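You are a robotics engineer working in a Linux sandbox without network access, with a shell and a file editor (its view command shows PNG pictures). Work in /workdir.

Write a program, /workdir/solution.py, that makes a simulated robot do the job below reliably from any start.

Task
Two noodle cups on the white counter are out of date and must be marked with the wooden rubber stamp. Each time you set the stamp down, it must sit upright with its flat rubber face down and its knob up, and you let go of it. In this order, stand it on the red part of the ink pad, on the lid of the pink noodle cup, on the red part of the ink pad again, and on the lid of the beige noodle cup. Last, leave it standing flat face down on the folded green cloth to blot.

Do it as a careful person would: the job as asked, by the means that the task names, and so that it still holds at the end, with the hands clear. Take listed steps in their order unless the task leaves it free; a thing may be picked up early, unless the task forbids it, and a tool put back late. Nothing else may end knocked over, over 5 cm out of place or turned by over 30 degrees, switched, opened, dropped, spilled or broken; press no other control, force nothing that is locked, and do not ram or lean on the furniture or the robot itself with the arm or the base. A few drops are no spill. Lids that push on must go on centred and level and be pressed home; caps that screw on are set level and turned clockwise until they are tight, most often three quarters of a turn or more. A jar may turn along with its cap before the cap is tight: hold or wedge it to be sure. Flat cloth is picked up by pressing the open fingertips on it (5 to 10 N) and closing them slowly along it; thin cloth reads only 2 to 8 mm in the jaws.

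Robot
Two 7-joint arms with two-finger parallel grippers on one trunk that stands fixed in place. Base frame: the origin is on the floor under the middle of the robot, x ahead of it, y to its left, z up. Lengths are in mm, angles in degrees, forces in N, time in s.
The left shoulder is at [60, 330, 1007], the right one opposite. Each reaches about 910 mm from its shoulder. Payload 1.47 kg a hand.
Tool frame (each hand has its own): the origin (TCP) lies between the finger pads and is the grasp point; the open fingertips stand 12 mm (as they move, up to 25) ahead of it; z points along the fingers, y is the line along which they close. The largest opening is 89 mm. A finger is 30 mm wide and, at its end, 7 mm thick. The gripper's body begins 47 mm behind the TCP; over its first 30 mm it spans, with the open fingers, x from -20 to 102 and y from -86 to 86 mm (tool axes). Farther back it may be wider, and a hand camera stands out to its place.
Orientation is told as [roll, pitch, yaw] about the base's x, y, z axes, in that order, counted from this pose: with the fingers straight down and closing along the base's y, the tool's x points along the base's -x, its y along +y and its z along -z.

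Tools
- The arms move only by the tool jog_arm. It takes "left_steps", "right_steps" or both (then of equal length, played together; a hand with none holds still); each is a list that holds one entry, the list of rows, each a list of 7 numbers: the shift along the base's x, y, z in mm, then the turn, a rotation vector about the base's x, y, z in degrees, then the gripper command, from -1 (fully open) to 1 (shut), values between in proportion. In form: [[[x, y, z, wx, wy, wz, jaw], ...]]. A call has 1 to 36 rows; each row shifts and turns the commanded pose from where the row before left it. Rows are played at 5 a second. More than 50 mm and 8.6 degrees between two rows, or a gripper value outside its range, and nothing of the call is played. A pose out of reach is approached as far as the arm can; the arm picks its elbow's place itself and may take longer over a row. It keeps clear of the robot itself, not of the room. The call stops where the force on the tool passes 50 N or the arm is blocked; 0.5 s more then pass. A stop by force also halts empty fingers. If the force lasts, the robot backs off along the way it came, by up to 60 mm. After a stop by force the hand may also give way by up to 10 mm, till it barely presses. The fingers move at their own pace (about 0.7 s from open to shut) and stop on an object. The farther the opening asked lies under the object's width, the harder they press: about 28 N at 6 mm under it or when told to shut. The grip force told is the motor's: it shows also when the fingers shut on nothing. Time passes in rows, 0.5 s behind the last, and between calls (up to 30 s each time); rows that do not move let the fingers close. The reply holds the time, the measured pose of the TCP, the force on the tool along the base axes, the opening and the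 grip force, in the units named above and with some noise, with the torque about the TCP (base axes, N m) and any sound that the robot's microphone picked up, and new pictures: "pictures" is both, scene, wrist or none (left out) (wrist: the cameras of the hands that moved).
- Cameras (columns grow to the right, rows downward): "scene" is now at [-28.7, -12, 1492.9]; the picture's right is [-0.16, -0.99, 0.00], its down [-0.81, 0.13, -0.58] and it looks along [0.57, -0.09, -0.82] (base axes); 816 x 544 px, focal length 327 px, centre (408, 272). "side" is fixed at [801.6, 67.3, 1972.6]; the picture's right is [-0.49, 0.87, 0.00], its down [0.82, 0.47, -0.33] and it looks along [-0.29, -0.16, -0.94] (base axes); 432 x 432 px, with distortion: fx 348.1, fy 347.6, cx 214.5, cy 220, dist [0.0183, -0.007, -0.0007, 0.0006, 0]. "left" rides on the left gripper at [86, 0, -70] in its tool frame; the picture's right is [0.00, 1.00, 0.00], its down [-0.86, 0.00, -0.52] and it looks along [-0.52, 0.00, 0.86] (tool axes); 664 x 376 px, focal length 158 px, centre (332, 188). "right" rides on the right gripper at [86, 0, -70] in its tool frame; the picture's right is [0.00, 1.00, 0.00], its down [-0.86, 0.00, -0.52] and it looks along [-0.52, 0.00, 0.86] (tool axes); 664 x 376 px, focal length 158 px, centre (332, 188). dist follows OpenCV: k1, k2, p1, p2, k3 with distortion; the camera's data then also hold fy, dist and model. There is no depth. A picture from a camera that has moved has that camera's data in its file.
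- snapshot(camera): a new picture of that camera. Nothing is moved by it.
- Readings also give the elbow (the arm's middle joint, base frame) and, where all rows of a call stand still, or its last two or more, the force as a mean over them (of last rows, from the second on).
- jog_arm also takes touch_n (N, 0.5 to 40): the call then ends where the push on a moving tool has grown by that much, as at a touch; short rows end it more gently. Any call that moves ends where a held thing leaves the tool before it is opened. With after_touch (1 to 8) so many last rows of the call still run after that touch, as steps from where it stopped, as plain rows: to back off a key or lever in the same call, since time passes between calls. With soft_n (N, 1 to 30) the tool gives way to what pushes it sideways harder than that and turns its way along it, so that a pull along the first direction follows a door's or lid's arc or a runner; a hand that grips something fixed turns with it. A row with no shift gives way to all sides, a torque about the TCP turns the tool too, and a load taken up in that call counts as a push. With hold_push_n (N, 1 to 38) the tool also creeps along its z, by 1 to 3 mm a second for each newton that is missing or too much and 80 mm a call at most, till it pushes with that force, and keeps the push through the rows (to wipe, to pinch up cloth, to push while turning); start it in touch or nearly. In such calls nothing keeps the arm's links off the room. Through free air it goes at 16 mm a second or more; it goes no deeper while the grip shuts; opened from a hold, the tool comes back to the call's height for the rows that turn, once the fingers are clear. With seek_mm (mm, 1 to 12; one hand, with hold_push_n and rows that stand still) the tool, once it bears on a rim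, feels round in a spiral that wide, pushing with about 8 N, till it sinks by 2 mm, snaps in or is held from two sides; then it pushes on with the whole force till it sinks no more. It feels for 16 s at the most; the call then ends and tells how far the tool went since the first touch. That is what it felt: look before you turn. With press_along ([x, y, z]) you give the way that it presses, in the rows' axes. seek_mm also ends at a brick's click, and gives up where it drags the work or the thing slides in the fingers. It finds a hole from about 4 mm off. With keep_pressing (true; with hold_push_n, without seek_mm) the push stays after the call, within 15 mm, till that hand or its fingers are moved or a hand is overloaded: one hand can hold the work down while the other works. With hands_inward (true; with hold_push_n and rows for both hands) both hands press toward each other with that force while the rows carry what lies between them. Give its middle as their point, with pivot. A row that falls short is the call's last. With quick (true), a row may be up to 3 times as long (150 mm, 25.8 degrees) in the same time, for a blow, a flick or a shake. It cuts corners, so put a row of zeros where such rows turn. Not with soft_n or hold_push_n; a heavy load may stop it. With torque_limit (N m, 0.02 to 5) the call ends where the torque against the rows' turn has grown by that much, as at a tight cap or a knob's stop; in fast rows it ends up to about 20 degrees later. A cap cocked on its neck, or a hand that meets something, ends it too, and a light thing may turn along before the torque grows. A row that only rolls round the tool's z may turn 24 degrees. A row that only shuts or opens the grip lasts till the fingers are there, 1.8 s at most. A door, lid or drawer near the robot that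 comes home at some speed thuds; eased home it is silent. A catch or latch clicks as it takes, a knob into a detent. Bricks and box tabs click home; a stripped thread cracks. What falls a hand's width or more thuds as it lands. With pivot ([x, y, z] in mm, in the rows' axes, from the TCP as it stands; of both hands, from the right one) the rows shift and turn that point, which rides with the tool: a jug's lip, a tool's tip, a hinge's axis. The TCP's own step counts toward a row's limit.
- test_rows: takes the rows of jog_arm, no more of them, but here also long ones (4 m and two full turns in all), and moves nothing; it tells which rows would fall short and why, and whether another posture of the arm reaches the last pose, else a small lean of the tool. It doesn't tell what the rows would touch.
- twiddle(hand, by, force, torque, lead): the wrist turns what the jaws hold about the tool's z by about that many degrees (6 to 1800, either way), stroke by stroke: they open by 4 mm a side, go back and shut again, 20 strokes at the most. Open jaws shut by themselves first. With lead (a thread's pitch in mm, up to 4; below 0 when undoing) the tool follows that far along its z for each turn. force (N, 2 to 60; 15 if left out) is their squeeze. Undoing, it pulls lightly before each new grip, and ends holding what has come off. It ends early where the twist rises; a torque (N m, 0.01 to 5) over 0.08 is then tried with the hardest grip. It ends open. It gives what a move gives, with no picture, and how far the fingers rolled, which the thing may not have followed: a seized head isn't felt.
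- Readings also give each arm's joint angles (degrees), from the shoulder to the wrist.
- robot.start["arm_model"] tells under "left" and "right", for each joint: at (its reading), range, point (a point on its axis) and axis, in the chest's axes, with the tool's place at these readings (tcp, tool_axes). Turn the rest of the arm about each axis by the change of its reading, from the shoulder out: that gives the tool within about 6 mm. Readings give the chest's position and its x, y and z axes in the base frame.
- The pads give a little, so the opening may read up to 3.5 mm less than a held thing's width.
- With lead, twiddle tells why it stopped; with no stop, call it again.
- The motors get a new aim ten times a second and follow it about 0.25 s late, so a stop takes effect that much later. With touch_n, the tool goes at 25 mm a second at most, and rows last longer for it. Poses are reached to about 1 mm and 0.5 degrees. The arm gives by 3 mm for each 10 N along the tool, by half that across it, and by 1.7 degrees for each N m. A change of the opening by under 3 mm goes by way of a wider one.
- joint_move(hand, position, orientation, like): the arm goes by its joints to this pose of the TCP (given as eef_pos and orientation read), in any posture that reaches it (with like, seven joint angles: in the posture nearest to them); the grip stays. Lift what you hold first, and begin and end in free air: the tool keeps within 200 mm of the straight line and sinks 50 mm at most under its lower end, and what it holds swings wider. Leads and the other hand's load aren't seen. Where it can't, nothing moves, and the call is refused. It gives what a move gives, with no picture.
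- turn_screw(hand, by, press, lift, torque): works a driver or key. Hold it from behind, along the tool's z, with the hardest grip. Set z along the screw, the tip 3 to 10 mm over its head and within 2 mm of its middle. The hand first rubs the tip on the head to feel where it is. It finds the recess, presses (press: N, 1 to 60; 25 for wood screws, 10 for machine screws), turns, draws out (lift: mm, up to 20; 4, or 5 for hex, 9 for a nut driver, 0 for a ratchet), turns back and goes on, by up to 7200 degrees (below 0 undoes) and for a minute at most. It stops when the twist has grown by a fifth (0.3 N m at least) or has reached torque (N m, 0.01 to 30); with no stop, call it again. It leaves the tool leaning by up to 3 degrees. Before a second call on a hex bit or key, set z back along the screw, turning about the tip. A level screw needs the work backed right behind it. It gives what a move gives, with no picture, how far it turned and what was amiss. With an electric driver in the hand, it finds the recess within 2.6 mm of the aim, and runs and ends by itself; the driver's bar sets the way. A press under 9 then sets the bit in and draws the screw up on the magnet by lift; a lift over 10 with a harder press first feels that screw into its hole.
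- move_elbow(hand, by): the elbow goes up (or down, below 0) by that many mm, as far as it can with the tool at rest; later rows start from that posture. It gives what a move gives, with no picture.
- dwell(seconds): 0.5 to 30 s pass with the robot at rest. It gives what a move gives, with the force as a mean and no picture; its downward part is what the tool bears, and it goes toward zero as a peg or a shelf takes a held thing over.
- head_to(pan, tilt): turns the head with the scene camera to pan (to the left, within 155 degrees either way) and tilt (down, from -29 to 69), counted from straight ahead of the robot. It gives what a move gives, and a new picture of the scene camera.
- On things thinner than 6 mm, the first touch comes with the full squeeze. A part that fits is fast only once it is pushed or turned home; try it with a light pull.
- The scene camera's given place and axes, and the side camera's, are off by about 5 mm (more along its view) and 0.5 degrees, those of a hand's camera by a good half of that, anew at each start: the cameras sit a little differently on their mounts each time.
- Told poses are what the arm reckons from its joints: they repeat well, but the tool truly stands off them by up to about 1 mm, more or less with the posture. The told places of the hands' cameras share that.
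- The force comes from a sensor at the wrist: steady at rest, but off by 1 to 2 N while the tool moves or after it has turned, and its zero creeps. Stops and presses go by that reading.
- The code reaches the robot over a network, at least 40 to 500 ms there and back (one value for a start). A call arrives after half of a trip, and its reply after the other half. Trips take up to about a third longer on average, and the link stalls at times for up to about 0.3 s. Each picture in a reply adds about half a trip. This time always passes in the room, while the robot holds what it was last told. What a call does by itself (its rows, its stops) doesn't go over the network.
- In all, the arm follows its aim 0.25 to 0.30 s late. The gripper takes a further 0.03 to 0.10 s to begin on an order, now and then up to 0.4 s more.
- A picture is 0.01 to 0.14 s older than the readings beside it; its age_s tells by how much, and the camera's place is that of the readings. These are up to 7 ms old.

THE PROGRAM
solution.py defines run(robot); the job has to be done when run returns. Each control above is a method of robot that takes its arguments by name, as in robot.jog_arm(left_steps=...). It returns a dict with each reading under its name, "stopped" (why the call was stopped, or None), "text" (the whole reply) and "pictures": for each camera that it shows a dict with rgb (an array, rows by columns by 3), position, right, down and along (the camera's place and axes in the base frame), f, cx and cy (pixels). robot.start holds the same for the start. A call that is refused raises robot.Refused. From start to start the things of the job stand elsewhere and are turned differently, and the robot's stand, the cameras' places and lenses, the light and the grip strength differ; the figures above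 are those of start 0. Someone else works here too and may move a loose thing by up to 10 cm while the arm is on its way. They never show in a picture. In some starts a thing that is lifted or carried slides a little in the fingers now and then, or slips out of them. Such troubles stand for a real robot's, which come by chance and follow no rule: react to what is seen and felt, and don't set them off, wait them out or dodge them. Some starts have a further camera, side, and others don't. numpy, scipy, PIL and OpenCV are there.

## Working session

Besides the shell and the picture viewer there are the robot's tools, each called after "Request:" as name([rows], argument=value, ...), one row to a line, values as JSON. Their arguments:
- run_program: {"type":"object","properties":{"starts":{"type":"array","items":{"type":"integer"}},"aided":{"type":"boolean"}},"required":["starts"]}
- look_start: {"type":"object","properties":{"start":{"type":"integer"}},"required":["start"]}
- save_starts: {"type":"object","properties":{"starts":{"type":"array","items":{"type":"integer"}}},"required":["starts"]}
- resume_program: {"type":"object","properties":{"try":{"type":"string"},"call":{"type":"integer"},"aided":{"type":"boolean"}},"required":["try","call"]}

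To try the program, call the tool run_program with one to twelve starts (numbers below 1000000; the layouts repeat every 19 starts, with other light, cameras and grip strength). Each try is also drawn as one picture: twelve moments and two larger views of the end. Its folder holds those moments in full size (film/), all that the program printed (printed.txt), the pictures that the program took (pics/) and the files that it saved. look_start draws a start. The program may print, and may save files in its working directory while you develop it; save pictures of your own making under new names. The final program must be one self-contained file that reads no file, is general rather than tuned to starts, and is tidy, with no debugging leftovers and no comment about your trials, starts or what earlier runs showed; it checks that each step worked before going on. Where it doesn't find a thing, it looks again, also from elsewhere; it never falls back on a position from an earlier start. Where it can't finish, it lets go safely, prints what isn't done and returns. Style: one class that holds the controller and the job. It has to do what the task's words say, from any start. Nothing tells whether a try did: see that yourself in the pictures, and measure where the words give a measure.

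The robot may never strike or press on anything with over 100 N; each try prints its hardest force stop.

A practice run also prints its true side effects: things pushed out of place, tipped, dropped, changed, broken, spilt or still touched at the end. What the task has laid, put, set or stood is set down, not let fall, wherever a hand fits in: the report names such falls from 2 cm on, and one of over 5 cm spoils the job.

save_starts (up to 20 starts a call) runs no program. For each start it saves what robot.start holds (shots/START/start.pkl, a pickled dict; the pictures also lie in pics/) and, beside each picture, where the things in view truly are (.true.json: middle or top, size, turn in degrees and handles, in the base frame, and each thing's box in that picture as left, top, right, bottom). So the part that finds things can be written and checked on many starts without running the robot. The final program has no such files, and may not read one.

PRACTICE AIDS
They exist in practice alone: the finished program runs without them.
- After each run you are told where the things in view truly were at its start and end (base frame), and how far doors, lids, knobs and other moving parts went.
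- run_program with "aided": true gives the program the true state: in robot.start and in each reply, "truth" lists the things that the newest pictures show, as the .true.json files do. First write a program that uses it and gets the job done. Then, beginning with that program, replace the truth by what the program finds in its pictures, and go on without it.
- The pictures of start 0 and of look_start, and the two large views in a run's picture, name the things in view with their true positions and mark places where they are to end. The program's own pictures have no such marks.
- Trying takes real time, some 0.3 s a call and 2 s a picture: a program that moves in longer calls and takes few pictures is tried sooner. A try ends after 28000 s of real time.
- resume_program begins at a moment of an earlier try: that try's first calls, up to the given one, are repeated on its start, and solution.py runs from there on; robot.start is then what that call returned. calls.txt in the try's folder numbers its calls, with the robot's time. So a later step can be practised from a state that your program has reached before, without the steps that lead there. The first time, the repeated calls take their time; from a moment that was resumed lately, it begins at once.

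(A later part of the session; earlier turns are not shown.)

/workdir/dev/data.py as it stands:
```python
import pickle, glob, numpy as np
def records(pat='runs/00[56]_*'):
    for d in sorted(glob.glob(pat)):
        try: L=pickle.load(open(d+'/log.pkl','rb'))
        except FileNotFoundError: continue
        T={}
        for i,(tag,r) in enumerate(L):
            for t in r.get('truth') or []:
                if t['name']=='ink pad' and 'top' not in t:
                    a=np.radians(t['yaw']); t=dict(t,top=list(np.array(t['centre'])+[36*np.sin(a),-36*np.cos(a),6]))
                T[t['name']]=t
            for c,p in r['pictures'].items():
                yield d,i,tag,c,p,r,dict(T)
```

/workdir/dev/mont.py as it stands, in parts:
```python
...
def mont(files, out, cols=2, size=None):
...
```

View /workdir/my/a.png

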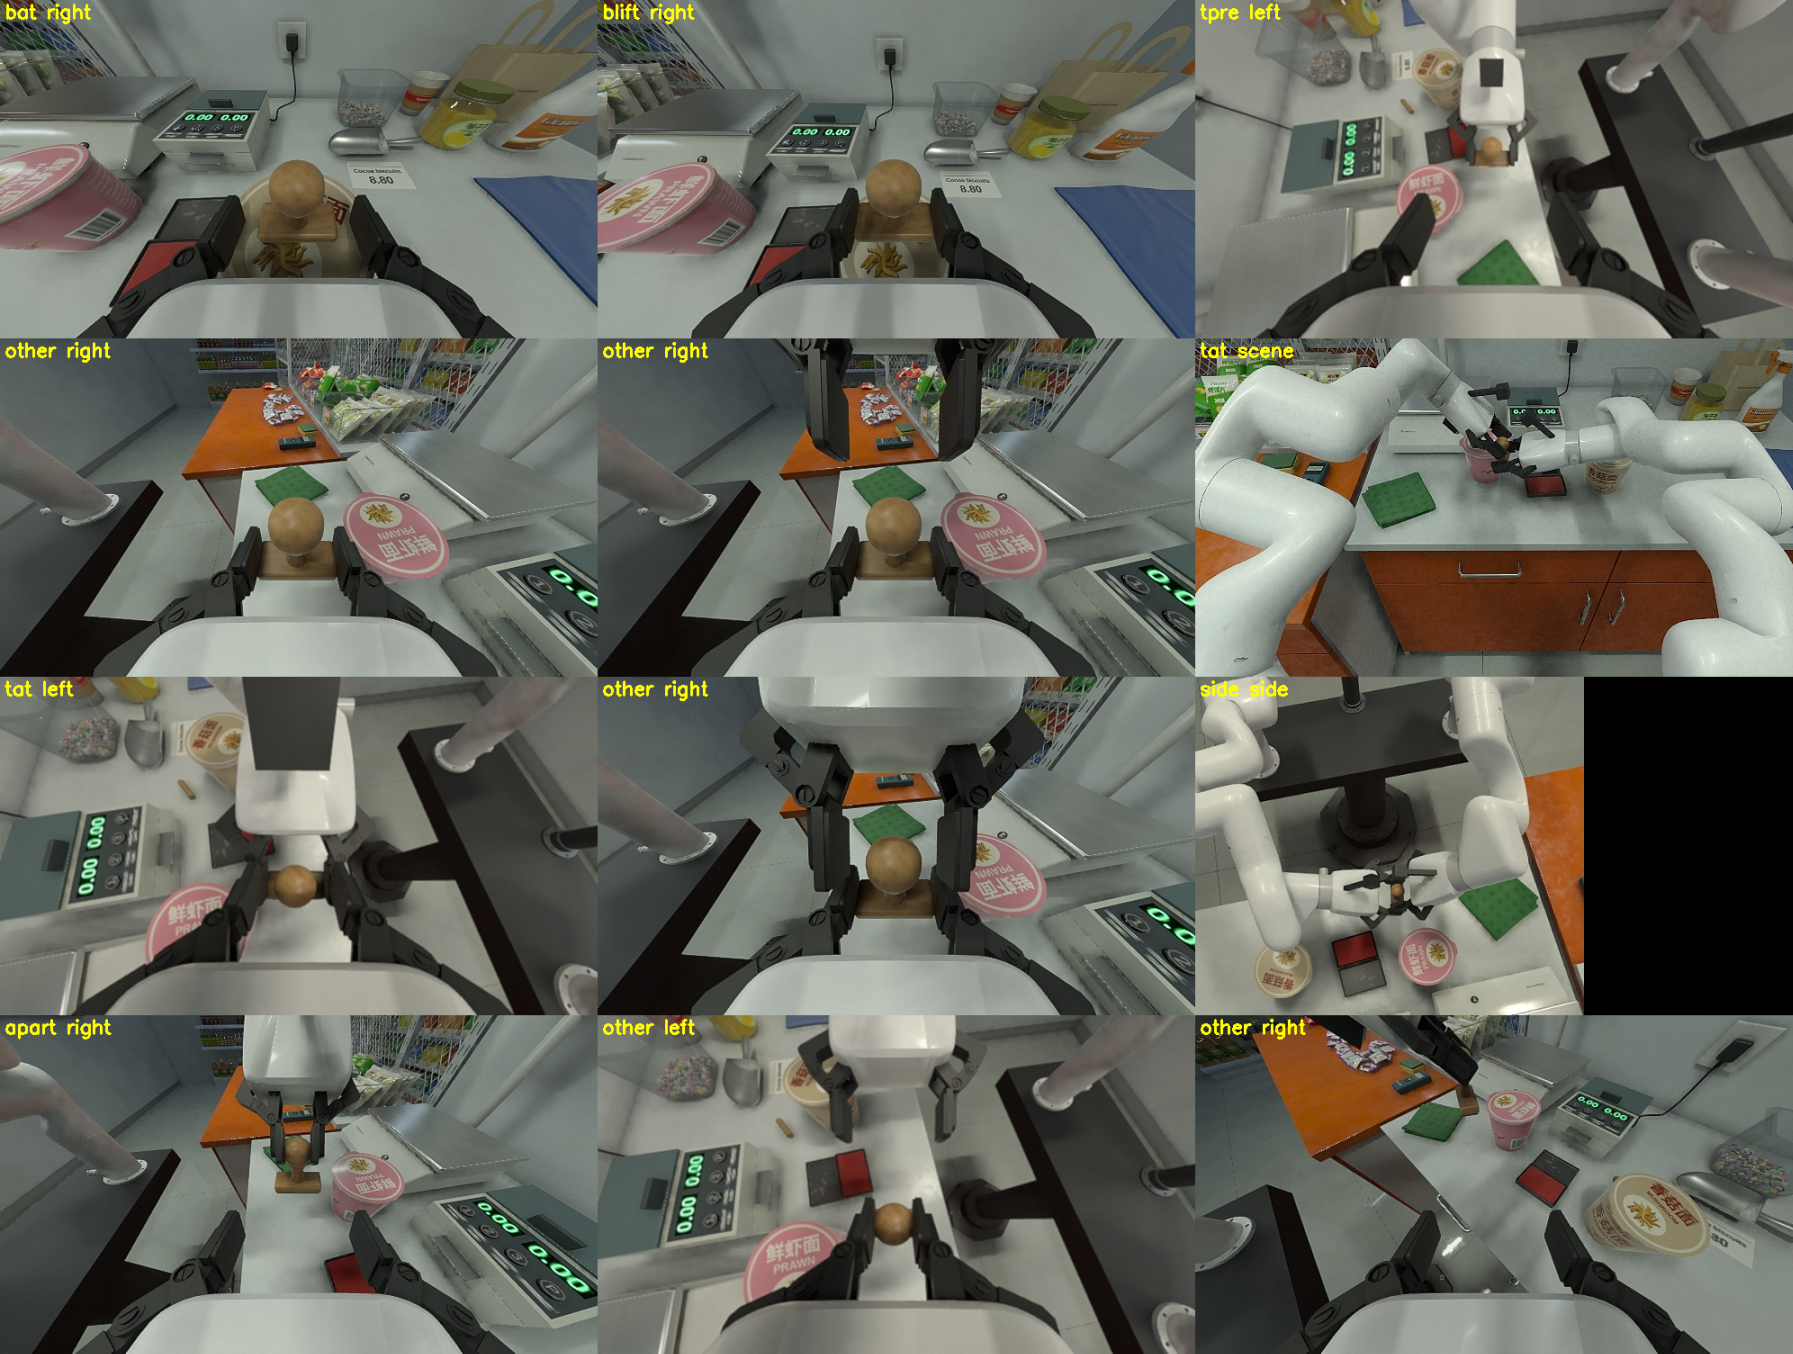

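```bash
cd /workdir
mkdir -p src; cat > src/a_geometry.py <<'EOF'
"""Mark two noodle cups with a rubber stamp, inking it before each, then blot it on the cloth.

Things are found by fitting their outlines to colour maps of the pictures. For each step a
grip is chosen that the arm can use both where the stamp is and where it has to go; where no
arm reaches both, the stamp is passed from hand to hand in the air. Poses are 4 x 4 matrices
in the base frame, in mm; angles are in degrees.
"""
import cv2
import numpy as np
from scipy.optimize import minimize
from scipy.spatial.transform import Rotation

STEPS = ('ink pad', 'pink cup', 'ink pad', 'beige cup', 'cloth')
CUPS = ('pink cup', 'beige cup')
COUNTER, LID = 800., 912.
TOP = {'ink pad': 814., 'pink cup': LID, 'beige cup': LID, 'cloth': 820.}
WORK_AREA = np.array([[400., -760.], [960., 560.]])

SIDE = {'left': 1, 'right': -1}
OTHER = {'left': 'right', 'right': 'left'}
SHOULDER = {hand: np.array([60., 330. * side, 1007.]) for hand, side in SIDE.items()}
REST_POSTURE = [0, -30, 0, 120, 0, 70, 0]
WRIST_BEHIND_TCP, WRIST_OFFSET, ARM_LENGTH = 247., 76., 640.
FULL_OPENING = 89.
UNTURNED_TOOL = np.diag([-1., 1., -1.])
UP = np.array([0., 0., 1.])

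# The stamp's frame: origin in the middle of the rubber face, x along the block, z to the knob.
KNOB = np.array([0., 0., 61.])
BLOCK = np.array([0., 0., 10.5])
MIDDLE = np.array([0., 0., 33.])
KNOB_WIDTH, BLOCK_LENGTH = 32., 62.


# ---------------------------------------------------------------- geometry

def pose(position=(0, 0, 0), rotation=np.eye(3)):
    result = np.eye(4)
    result[:3, :3], result[:3, 3] = rotation, position
    return result


def turn(x=0., y=0., z=0.):
    return Rotation.from_rotvec([x, y, z], degrees=True).as_matrix()


def aim(heading, tilt):
    """Tool axes with the fingers tilted from straight down toward heading, camera on top."""
    return turn(z=heading) @ turn(y=-tilt) @ np.diag([1., -1., -1.])


def shifted(poses, by):
    result = np.array(poses)
    result[..., :3, 3] += by
    return result


def apply(poses, points):
    """Points (P x 3) as carried by one pose, or by each of many."""
    return points @ np.swapaxes(poses[..., :3, :3], -1, -2) + poses[..., None, :3, 3]


def step_between(a, b):
    """Shift and rotation vector that lead from pose a to pose b."""
    spin = Rotation.from_matrix(b[:3, :3] @ a[:3, :3].T).as_rotvec(degrees=True)
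    return np.r_[b[:3, 3] - a[:3, 3], spin]


def apart(a, b):
    step = step_between(a, b)
    return np.linalg.norm(step[:3]), np.linalg.norm(step[3:])


def unit(vectors):
    return vectors / (np.linalg.norm(vectors, axis=-1, keepdims=True) + 1e-9)


def angle(a, b):
    return np.degrees(np.arccos(np.clip((unit(a) * unit(b)).sum(-1), -1, 1)))


def yaw_of(poses):
    return np.degrees(np.arctan2(poses[..., 1, 0], poses[..., 0, 0]))


def box_points(box, spacing=np.inf):
    """A grid on the surface of a box given as (x0, x1, y0, y1, z0, z1)."""
    low, high = np.sort(np.reshape(box, (3, 2)).astype(float)).T
    axes = [np.linspace(a, b, 2 + int((b - a) / spacing)) for a, b in zip(low, high)]
    grid = np.stack(np.meshgrid(*axes), -1).reshape(-1, 3)
    return grid[((grid == low) | (grid == high)).any(1)]


def box_distance(points, box):
    low, high = np.sort(np.reshape(box, (3, 2))).T
    return np.linalg.norm(points - np.clip(points, low, high), axis=-1)


def lathe(*profile, sides=20):
    """Points of a round body given by (radius, height) pairs."""
    a = np.linspace(0, 2 * np.pi, sides, endpoint=False)
    return np.vstack([np.c_[r * np.cos(a), r * np.sin(a), np.full(sides, z)] for r, z in profile])


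def fingertip(opening):
    """How far the fingertips stand ahead of the TCP."""
    return np.sqrt(55 ** 2 - (opening / 2 - 9) ** 2) - 30


def hand_boxes(opening):
    """Finger plates, finger backs, links, palm, body, camera and its bracket, in tool axes."""
    y, tip = opening / 2, fingertip(opening)
    finger = [(-15, 15, y, y + 7, tip - 38, tip),
              (-10, 10, y + 2, y + 14, tip - 55, tip - 14),
              (-16, 16, y - 4, y + 26, tip - 66, tip - 44),
              (-16, 16, 10, y + 42, -85, tip - 60)]
    both = [(x0, x1, s * y0, s * y1, z0, z1) for x0, x1, y0, y1, z0, z1 in finger for s in (1, -1)]
    return both + [(-23, 23, -48, 48, -78, -46), (-42, 42, -48, 48, -150, -78),
                   (70, 110, -20, 20, -100, -54), (40, 95, -9, 9, -140, -95)]


def hand_points(opening):
    boxes = hand_boxes(opening)
    return np.vstack([box_points(b, 13) for b in boxes[:4]] + [box_points(b, 28) for b in boxes[4:]])


# Outlines are unions of convex parts. A thing to stand on has its origin on its top.
CUP_SHAPE = [lathe((66, 0), (47, COUNTER - LID), sides=32)]
SHAPES = {
    'ink pad': [box_points((-50, 50, -31, 31, 0, 0))],
    'pink cup': CUP_SHAPE,
    'beige cup': CUP_SHAPE,
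    'cloth': [box_points((-79, 79, -79, 79, -16, -2))],
    'stamp': [np.vstack([box_points((-31, 31, -14.5, 14.5, 4, 16.5)),
                         box_points((-29.5, 29.5, -16, 16, 4, 16.5)),
                         box_points((-29, 29, -14, 14, 3, 18))]),
              lathe((8.5, 18), (7.7, 37), sides=10),
              lathe((7.7, 37), (15.3, 56), (16, 62), (14, 70), (8, 75.5), (.5, 78))],
    'fingers': [box_points(b) for b in hand_boxes(FULL_OPENING)[:2]],
}
# The stamp's paper label and its rubber face, each clockwise as seen from outside.
NOT_WOOD = [np.array([[-26, 16, 6], [26, 16, 6], [26, 16, 15], [-26, 16, 15.]]),
            np.array([[-29, -14, 1], [29, -14, 1], [29, 14, 1], [-29, 14, 1.]])]
STAMP_POINTS = np.vstack([box_points((-31, 31, -16, 16, 0, 18), 20),
                          lathe((16, 61), (8, 77), sides=8)])
EOF
cat > src/b_vision.py <<'EOF'


# ---------------------------------------------------------------- vision

# Hue and saturation after white balance: first what a thing surely is, then what it may be
# (print on the cups, red light thrown back on the wood).
COLOURS = {
    'stamp': ((19, 36, .33, .70), (8, 38, .30, .75)),
    'ink pad': ((-6, 10, .38, .92), (-8, 12, .22, .95)),
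    'pink cup': ((-30, -2, .14, .46), (-30, 48, .085, .80)),
    'beige cup': ((27, 47, .13, .37), (5, 50, .085, .80)),
    'cloth': ((100, 140, .19, .60), (90, 150, .15, .70)),
}


def make_view(picture):
    """A picture's camera, with its colours balanced on the bright neutral surfaces."""
    rgb = picture['rgb']
    if picture.get('dist') is not None:
        lens = np.array([[picture['f'], 0, picture['cx']],
                         [0, picture.get('fy', picture['f']), picture['cy']], [0, 0, 1]])
        rgb = cv2.undistort(rgb, lens, np.array(picture['dist'], float))
    rgb = cv2.GaussianBlur(rgb.astype(np.float32) + 1, (0, 0), .6)
    some = rgb[::4, ::4].reshape(-1, 3)
    neutral = some[(some.max(1) < 250) & (some.min(1) > 50) & (some.max(1) < 1.3 * some.min(1))]
    if len(neutral) < 100:
        neutral = some
    white = np.median(neutral[neutral.sum(1) >= np.median(neutral.sum(1))], axis=0)
    hue, saturation, value = cv2.split(cv2.cvtColor(rgb / white, cv2.COLOR_RGB2HSV))
    return {'position': np.array(picture['position'], float),
            'axes': np.column_stack([picture['right'], picture['down'], picture['along']]),
            'f': picture['f'], 'centre': np.array([picture['cx'], picture['cy']]),
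            'hue': (hue + 60) % 360 - 60, 'saturation': saturation, 'value': value,
            'covered': np.zeros(value.shape, np.uint8), 'maps': {}}


def colour_map(view, name):
    """Per pixel: 1 for the thing's colour, -1 for another, 0 where it tells nothing."""
    def within(hue_low, hue_high, low, high):
        hue, saturation = view['hue'], view['saturation']
        return np.clip(np.minimum(np.minimum(hue - hue_low, hue_high - hue) / 2,
                                  np.minimum(saturation - low, high - saturation) / .035), -1, 1)

    if name not in view['maps']:
        sure, possible = COLOURS[name]
        weight = np.maximum(within(*sure), np.minimum(within(*possible), 0))
        weight[view['value'] < .13] = 0
        covered = view['covered'] > 0
        weight[covered] = np.maximum(weight[covered], 0)
        view['maps'][name] = weight
    return view['maps'][name]


def project(view, points):
    local = (points - view['position']) @ view['axes']
    return view['centre'] + view['f'] * local[..., :2] / np.maximum(local[..., 2:], 8)


def at_height(view, pixel, z):
    """The point at height z that shows at this pixel."""
    ray = view['axes'] @ np.r_[(pixel - view['centre']) / view['f'], 1]
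    return view['position'] + ray * (z - view['position'][2]) / min(ray[2], -1e-3)


def paint(canvas, pixels, value=1):
    corners = np.round((np.clip(pixels, -2000, 3000) - .5) * 16).astype(np.int32)
    cv2.fillConvexPoly(canvas, cv2.convexHull(corners), value, shift=4)


def cover(view, parts, place):
    """Marks the pixels that these convex parts may hide."""
    mask = np.zeros_like(view['covered'])
    for points in parts:
        paint(mask, project(view, apply(place, points)))
    view['covered'] |= cv2.dilate(mask, np.ones((5, 5), np.uint8))
    view['maps'] = {}


def window_on(view, name, place):
    """An enlarged cut of the colour map round the thing; pixels off the picture tell nothing."""
    pixels = project(view, apply(place, np.vstack(SHAPES[name])))
    low, high = pixels.min(0), pixels.max(0)
    size = np.clip((high - low).max(), 8, 600)
    corner, scale = (low + high) / 2 - .85 * size, 200 / (1.7 * size)
    shift = (.5 - corner) * scale - .5
    warp = np.array([[scale, 0, shift[0]], [0, scale, shift[1]]])
    return {'view': view, 'corner': corner, 'scale': scale,
            'weight': cv2.warpAffine(colour_map(view, name), warp, (200, 200)),
            'open': cv2.warpAffine(1 - view['covered'], warp, (200, 200))}


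def outline(window, name, place):
    """The mask of the thing's own colour in a window, if it stood at this place."""
    def pixels(points):
        return (project(window['view'], apply(place, points)) - window['corner']) * window['scale']

    mask = np.zeros((200, 200), np.uint8)
    paint(mask, pixels(SHAPES[name][0]))
    for patch in map(pixels, NOT_WOOD if name == 'stamp' else ()):
        if cv2.contourArea(patch.astype(np.float32), oriented=True) > 0:
            paint(mask, patch, 0)
    for part in SHAPES[name][1:]:
        paint(mask, pixels(part))
    return mask


def match(view, name, place):
    """How well the picture agrees with the thing at this place (0 to 1), and the share in view."""
    window = window_on(view, name, place)
    inside = outline(window, name, place)
    around = cv2.dilate(inside, np.ones((25, 25), np.uint8)) - inside
    weight = window['weight']
    right, wrong = np.maximum(weight, 0), np.maximum(-weight, 0)
    shown = (inside * window['open']).sum()
    hits = (right * inside).sum()
    misses = (wrong * inside).sum() + (right * around).sum()
    return hits / max(hits + misses, .5 * shown, 1), shown / max(inside.sum(), 1)


def fit(views, name, guess, leeway, axes=np.eye(3), rounds=2):
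    """Moves the thing till its outline fits the pictures.

    leeway holds the likely errors of the guess along and about the given axes, 0 for none.
    """
    free = np.flatnonzero(leeway)
    windows = [window_on(view, name, guess) for view in views]
    area = sum(float(outline(w, name, guess).sum()) for w in windows) + 1
    pivot = apply(guess, KNOB[None])[0] if name == 'stamp' else guess[:3, 3]

    def moved(x):
        step = np.zeros(6)
        step[free] = x * np.asarray(leeway)[free]
        spin = turn(*axes @ step[3:])
        return pose(pivot + axes @ step[:3] - spin @ pivot, spin) @ guess

    def misfit(x):
        place = moved(x)
        gain = sum(np.vdot(w['weight'], outline(w, name, place)) for w in windows)
        return .003 * x @ x - gain / area

    x = np.zeros(len(free))
    for size in (1., -.5, .3)[:rounds]:
        simplex = x + np.vstack([np.zeros(len(x)), size * np.eye(len(x))])
        x = minimize(misfit, x, method='Nelder-Mead', options={
            'initial_simplex': simplex, 'xatol': .03, 'fatol': 1e-3, 'maxfev': 70 * len(x)}).x
    return moved(x)


def blobs(view, name, height, area):
    """Middle pixels of the patches of the thing's colour that suit its place and its area."""
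    mask = (cv2.GaussianBlur(colour_map(view, name), (0, 0), 1.2) > .15).astype(np.uint8)
    mask = cv2.morphologyEx(mask, cv2.MORPH_CLOSE, np.ones((5, 5), np.uint8))
    _, _, stats, middles = cv2.connectedComponentsWithStats(mask)
    found = []
    for count, pixel in zip(stats[1:, cv2.CC_STAT_AREA], middles[1:] + .5):
        point = at_height(view, pixel, height)
        depth = (point - view['position']) @ view['axes'][:, 2]
        share = count * (depth / view['f']) ** 2 / area
        if (WORK_AREA[0] < point[:2]).all() and (point[:2] < WORK_AREA[1]).all() and .15 < share < 4:
            found.append(pixel)
    return found


def refit(view, name, guess, spread=6):
    spin = 0 if name in CUPS else 1.5 * spread
    return fit([view], name, guess, (spread, spread, 0, 0, 0, spin))


def search(view, name):
    """The best match for a pad, cup or cloth anywhere in a picture, as (agreement, pose)."""
    middle = TOP[name] - (35 if name in CUPS else 0)
    area = np.prod(np.ptp(SHAPES[name][0], axis=0)[:2])
    found = [(0, None)]
    for pixel in blobs(view, name, middle, area):
        point = np.r_[at_height(view, pixel, middle)[:2], TOP[name]]
        guesses = [pose(point, turn(z=yaw)) for yaw in range(0, 1 if name in CUPS else 180, 15)]
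        guess = max(guesses, key=lambda place: match(view, name, place)[0])
        place = refit(view, name, refit(view, name, guess, 15))
        agreement, shown = match(view, name, place)
        if shown > .3:
            found.append((agreement, place))
    return max(found, key=lambda pair: pair[0])


def resting_poses(point, floor):
    """The stamp with its middle over a point: standing, on a long side, or on a block's end."""
    for lean in (turn(), turn(x=90), turn(x=-90), turn(y=108), turn(y=-108)):
        for yaw in range(0, 360, 20):
            rotation = turn(z=yaw) @ lean
            lowest = (STAMP_POINTS @ rotation.T)[:, 2].min()
            yield pose(np.r_[point[:2] - (rotation @ MIDDLE)[:2], floor - lowest], rotation)


def search_stamp(view, floors):
    """Likely poses of the stamp in a picture, best first, as (agreement, pose).

    floors holds (height, test) pairs: the test tells whether a point is on that surface.
    """
    found = []
    for floor, is_on in floors:
        for pixel in blobs(view, 'stamp', floor + 25, 2200):
            if not is_on(at_height(view, pixel, floor + 25)):
                continue
            guesses = []
            for place in resting_poses(np.zeros(3), floor):
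                height = apply(place, MIDDLE[None])[0, 2]
                guesses.append(shifted(place, np.r_[at_height(view, pixel, height)[:2], 0]))
            guesses.sort(key=lambda place: -match(view, 'stamp', place)[0])
            standing = [place for place in guesses if place[2, 2] > .9]
            lying = [place for place in guesses if place[2, 2] <= .9]
            for guess in standing[:2] + lying[:3]:
                place = fit([view], 'stamp', guess, (6, 6, 0, 0, 0, 15), rounds=1)
                found.append((match(view, 'stamp', place)[0], place))
    return sorted(found, key=lambda pair: -pair[0])
EOF
cat > dev/v1.py <<'EOF'
import sys,time; sys.path.insert(0,'dev')
exec(open('src/a_geometry.py').read()+open('src/b_vision.py').read())
from data import *; from mont import mont
NAMES={'ink pad':'ink pad','pink cup':'prawn noodle cup','beige cup':'mushroom noodle cup','cloth':'folded cleaning cloth'}
def true_pose(T,n):
    if n=='stamp':
        t=T['rubber stamp']; k=np.array(t['handles'][0]); z=unit(k-np.array(t['centre'])) if t['tilt']>1 else UP
        if t['tilt']>1:
            h=unit(z[:2]); a=np.radians(t['tilt']); z=np.r_[h*np.sin(a),np.cos(a)]
        x=turn(z=t['yaw'])[:,0]; x=unit(x-z*(x@z)); return pose(k-61*z,np.column_stack([x,np.cross(z,x),z]))
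    t=T[NAMES[n]]; c=t.get('top',t.get('centre')); return pose([c[0],c[1],TOP[n]],turn(z=t['yaw']))
def tool(r,h): return pose(r[h+'_eef_pos'],Rotation.from_euler('xyz',r[h+'_orientation'],degrees=True).as_matrix()@UNTURNED_TOOL)
def overlay(p,view,items,crop,k=4):
    u0,v0,w,h=crop
    im=cv2.resize(np.ascontiguousarray(p['rgb'][v0:v0+h,u0:u0+w,::-1]),None,fx=k,fy=k,interpolation=cv2.INTER_CUBIC)
    for parts,place,col in items:
        for pts in parts:
            uv=(project(view,apply(place,pts))-[u0,v0])*k
            cv2.polylines(im,[cv2.convexHull(np.clip(uv,-5000,5000).astype(np.int32))],True,col,1)
    return im
EOF
cat > dev/t2.py <<'EOF'
exec(open('dev/v1.py').read())
ims=[]
R=list(records('runs/005_start5'))
for tag,j in (('over',0),('at',0),('look',0)):
    d,i,tag,c,p,r,T=[x for x in R if x[2]==tag][j]
    v=make_view(p)
    it=[([box_points(b) for b in hand_boxes(r[c+'_gripper_width'])[:9]],tool(r,c),(0,255,255))]
    it+=[(SHAPES[n],true_pose(T,n),(255,0,0)) for n in list(NAMES)+['stamp']]
    ims.append(overlay(p,v,it,(132,0,400,376),2))
R=list(records('runs/007_start1'))
for x in [x for x in R if x[2]=='tat' and x[3] in('scene',)]:
    d,i,tag,c,p,r,T=x; v=make_view(p)
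    it=[([box_points(b) for b in hand_boxes(r[h+'_gripper_width'])],tool(r,h),(0,255,255)) for h in SIDE]
    ims.append(overlay(p,v,it,(330,120,160,150),5))
mont(ims,'my/a.png',2)
EOF
python3 dev/t2.py
```

```text
(no output)
```

View /workdir/my/a.png

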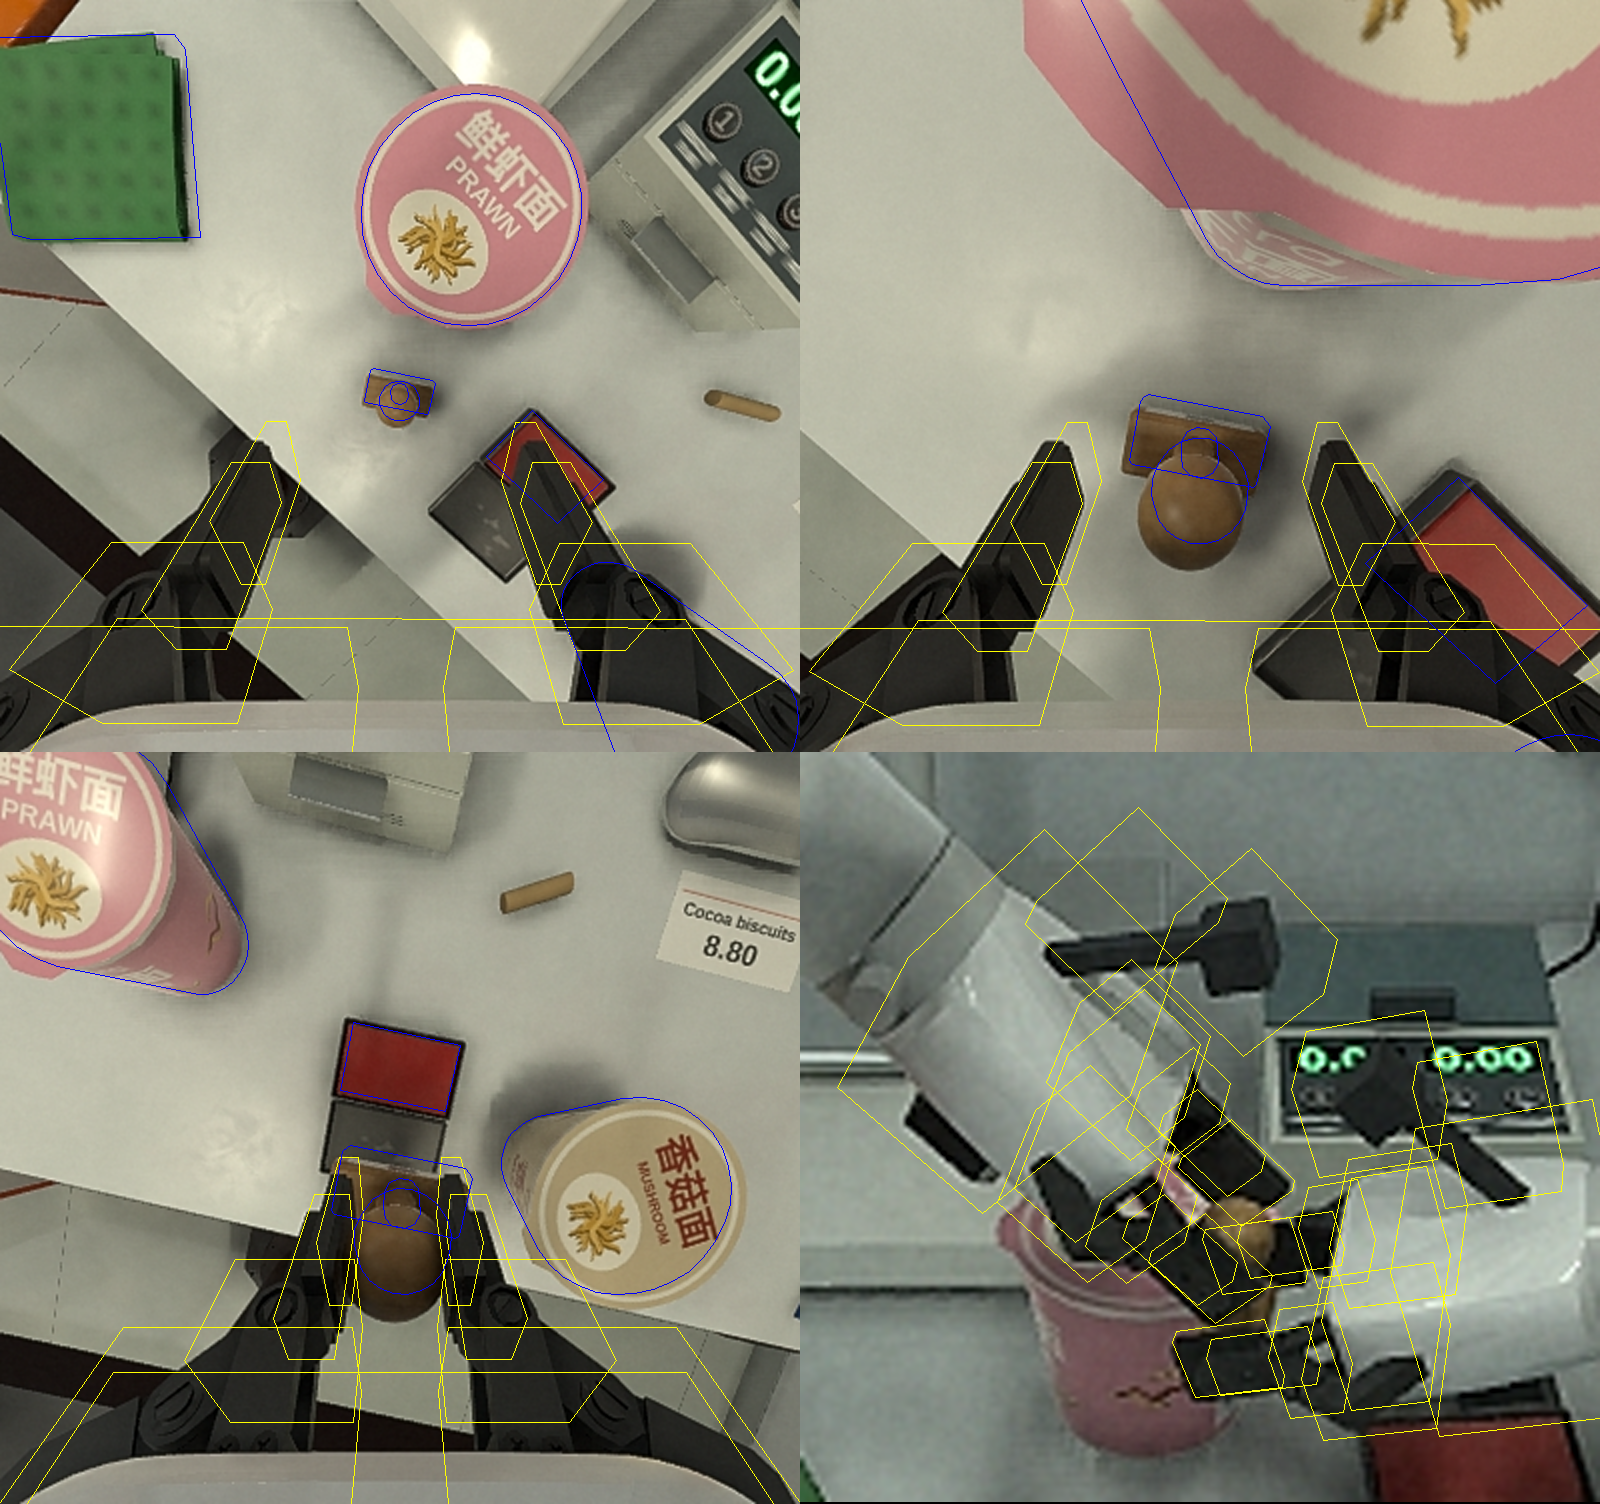

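```bash
cd /workdir && ls -la . src dev runs | head -120
```

```text
.:
total 48
drwxr-xr-x  9 agent agent 4096 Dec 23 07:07 .
drwxr-xr-x 22 root  root  4096 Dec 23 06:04 ..
drwxr-xr-x  2 agent agent 4096 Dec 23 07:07 dev
drwxr-xr-x  2 agent agent 4096 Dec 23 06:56 my
drwxr-xr-x  2 agent agent 4096 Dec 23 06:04 pics
drwxr-xr-x 26 agent agent 4096 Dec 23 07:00 runs
drwxr-xr-x 21 agent agent 4096 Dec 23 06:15 shots
-rw-r--r--  1 agent agent 5457 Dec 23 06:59 solution.py
drwxr-xr-x  2 agent agent 4096 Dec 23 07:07 src
drwxr-xr-x  3 agent agent 4096 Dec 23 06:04 start0

dev:
total 60
drwxr-xr-x 2 agent agent 4096 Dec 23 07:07 .
drwxr-xr-x 9 agent agent 4096 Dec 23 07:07 ..
-rw-r--r-- 1 agent agent 2167 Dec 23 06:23 base.py
-rw-r--r-- 1 agent agent  660 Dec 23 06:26 cam.py
-rw-r--r-- 1 agent agent 2671 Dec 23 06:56 colstat.py
-rw-r--r-- 1 agent agent  592 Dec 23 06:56 data.py
-rw-r--r-- 1 agent agent  763 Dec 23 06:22 mont.py
-rw-r--r-- 1 agent agent 1669 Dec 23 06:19 p1.py
-rw-r--r-- 1 agent agent 1176 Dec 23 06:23 p2.py
-rw-r--r-- 1 agent agent 6342 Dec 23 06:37 p3.py
-rw-r--r-- 1 agent agent 3290 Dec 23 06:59 p4.py
-rw-r--r-- 1 agent agent 1153 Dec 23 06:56 t1.py
-rw-r--r-- 1 agent agent  730 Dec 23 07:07 t2.py
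-rw-r--r-- 1 agent agent 1279 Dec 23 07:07 v1.py

runs:
total 104
drwxr-xr-x 26 agent agent 4096 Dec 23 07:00 .
drwxr-xr-x  9 agent agent 4096 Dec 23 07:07 ..
drwxr-xr-x  4 agent agent 4096 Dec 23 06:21 002_start1
drwxr-xr-x  4 agent agent 4096 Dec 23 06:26 003_start1
drwxr-xr-x  4 agent agent 4096 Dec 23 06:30 004_start0
drwxr-xr-x  4 agent agent 4096 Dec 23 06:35 004_start2
drwxr-xr-x  4 agent agent 4096 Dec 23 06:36 004_start3
drwxr-xr-x  4 agent agent 4096 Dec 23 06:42 005_start0
drwxr-xr-x  4 agent agent 4096 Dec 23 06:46 005_start10
drwxr-xr-x  4 agent agent 4096 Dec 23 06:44 005_start11
drwxr-xr-x  4 agent agent 4096 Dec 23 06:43 005_start12
drwxr-xr-x  4 agent agent 4096 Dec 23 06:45 005_start4
drwxr-xr-x  4 agent agent 4096 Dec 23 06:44 005_start5
drwxr-xr-x  4 agent agent 4096 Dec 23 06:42 005_start6
drwxr-xr-x  4 agent agent 4096 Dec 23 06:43 005_start7
drwxr-xr-x  4 agent agent 4096 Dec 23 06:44 005_start8
drwxr-xr-x  4 agent agent 4096 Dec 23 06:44 005_start9
drwxr-xr-x  4 agent agent 4096 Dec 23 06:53 006_start1
drwxr-xr-x  4 agent agent 4096 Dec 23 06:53 006_start13
drwxr-xr-x  4 agent agent 4096 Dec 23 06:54 006_start14
drwxr-xr-x  4 agent agent 4096 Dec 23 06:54 006_start15
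drwxr-xr-x  4 agent agent 4096 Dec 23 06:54 006_start16
drwxr-xr-x  4 agent agent 4096 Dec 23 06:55 006_start17
drwxr-xr-x  4 agent agent 4096 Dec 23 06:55 006_start18
drwxr-xr-x  4 agent agent 4096 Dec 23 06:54 006_start21
drwxr-xr-x  4 agent agent 4096 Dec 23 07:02 007_start1

src:
total 28
drwxr-xr-x 2 agent agent 4096 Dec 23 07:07 .
drwxr-xr-x 9 agent agent 4096 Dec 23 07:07 ..
-rw-r--r-- 1 agent agent 5649 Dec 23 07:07 a_geometry.py
-rw-r--r-- 1 agent agent 9732 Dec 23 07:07 b_vision.py
```

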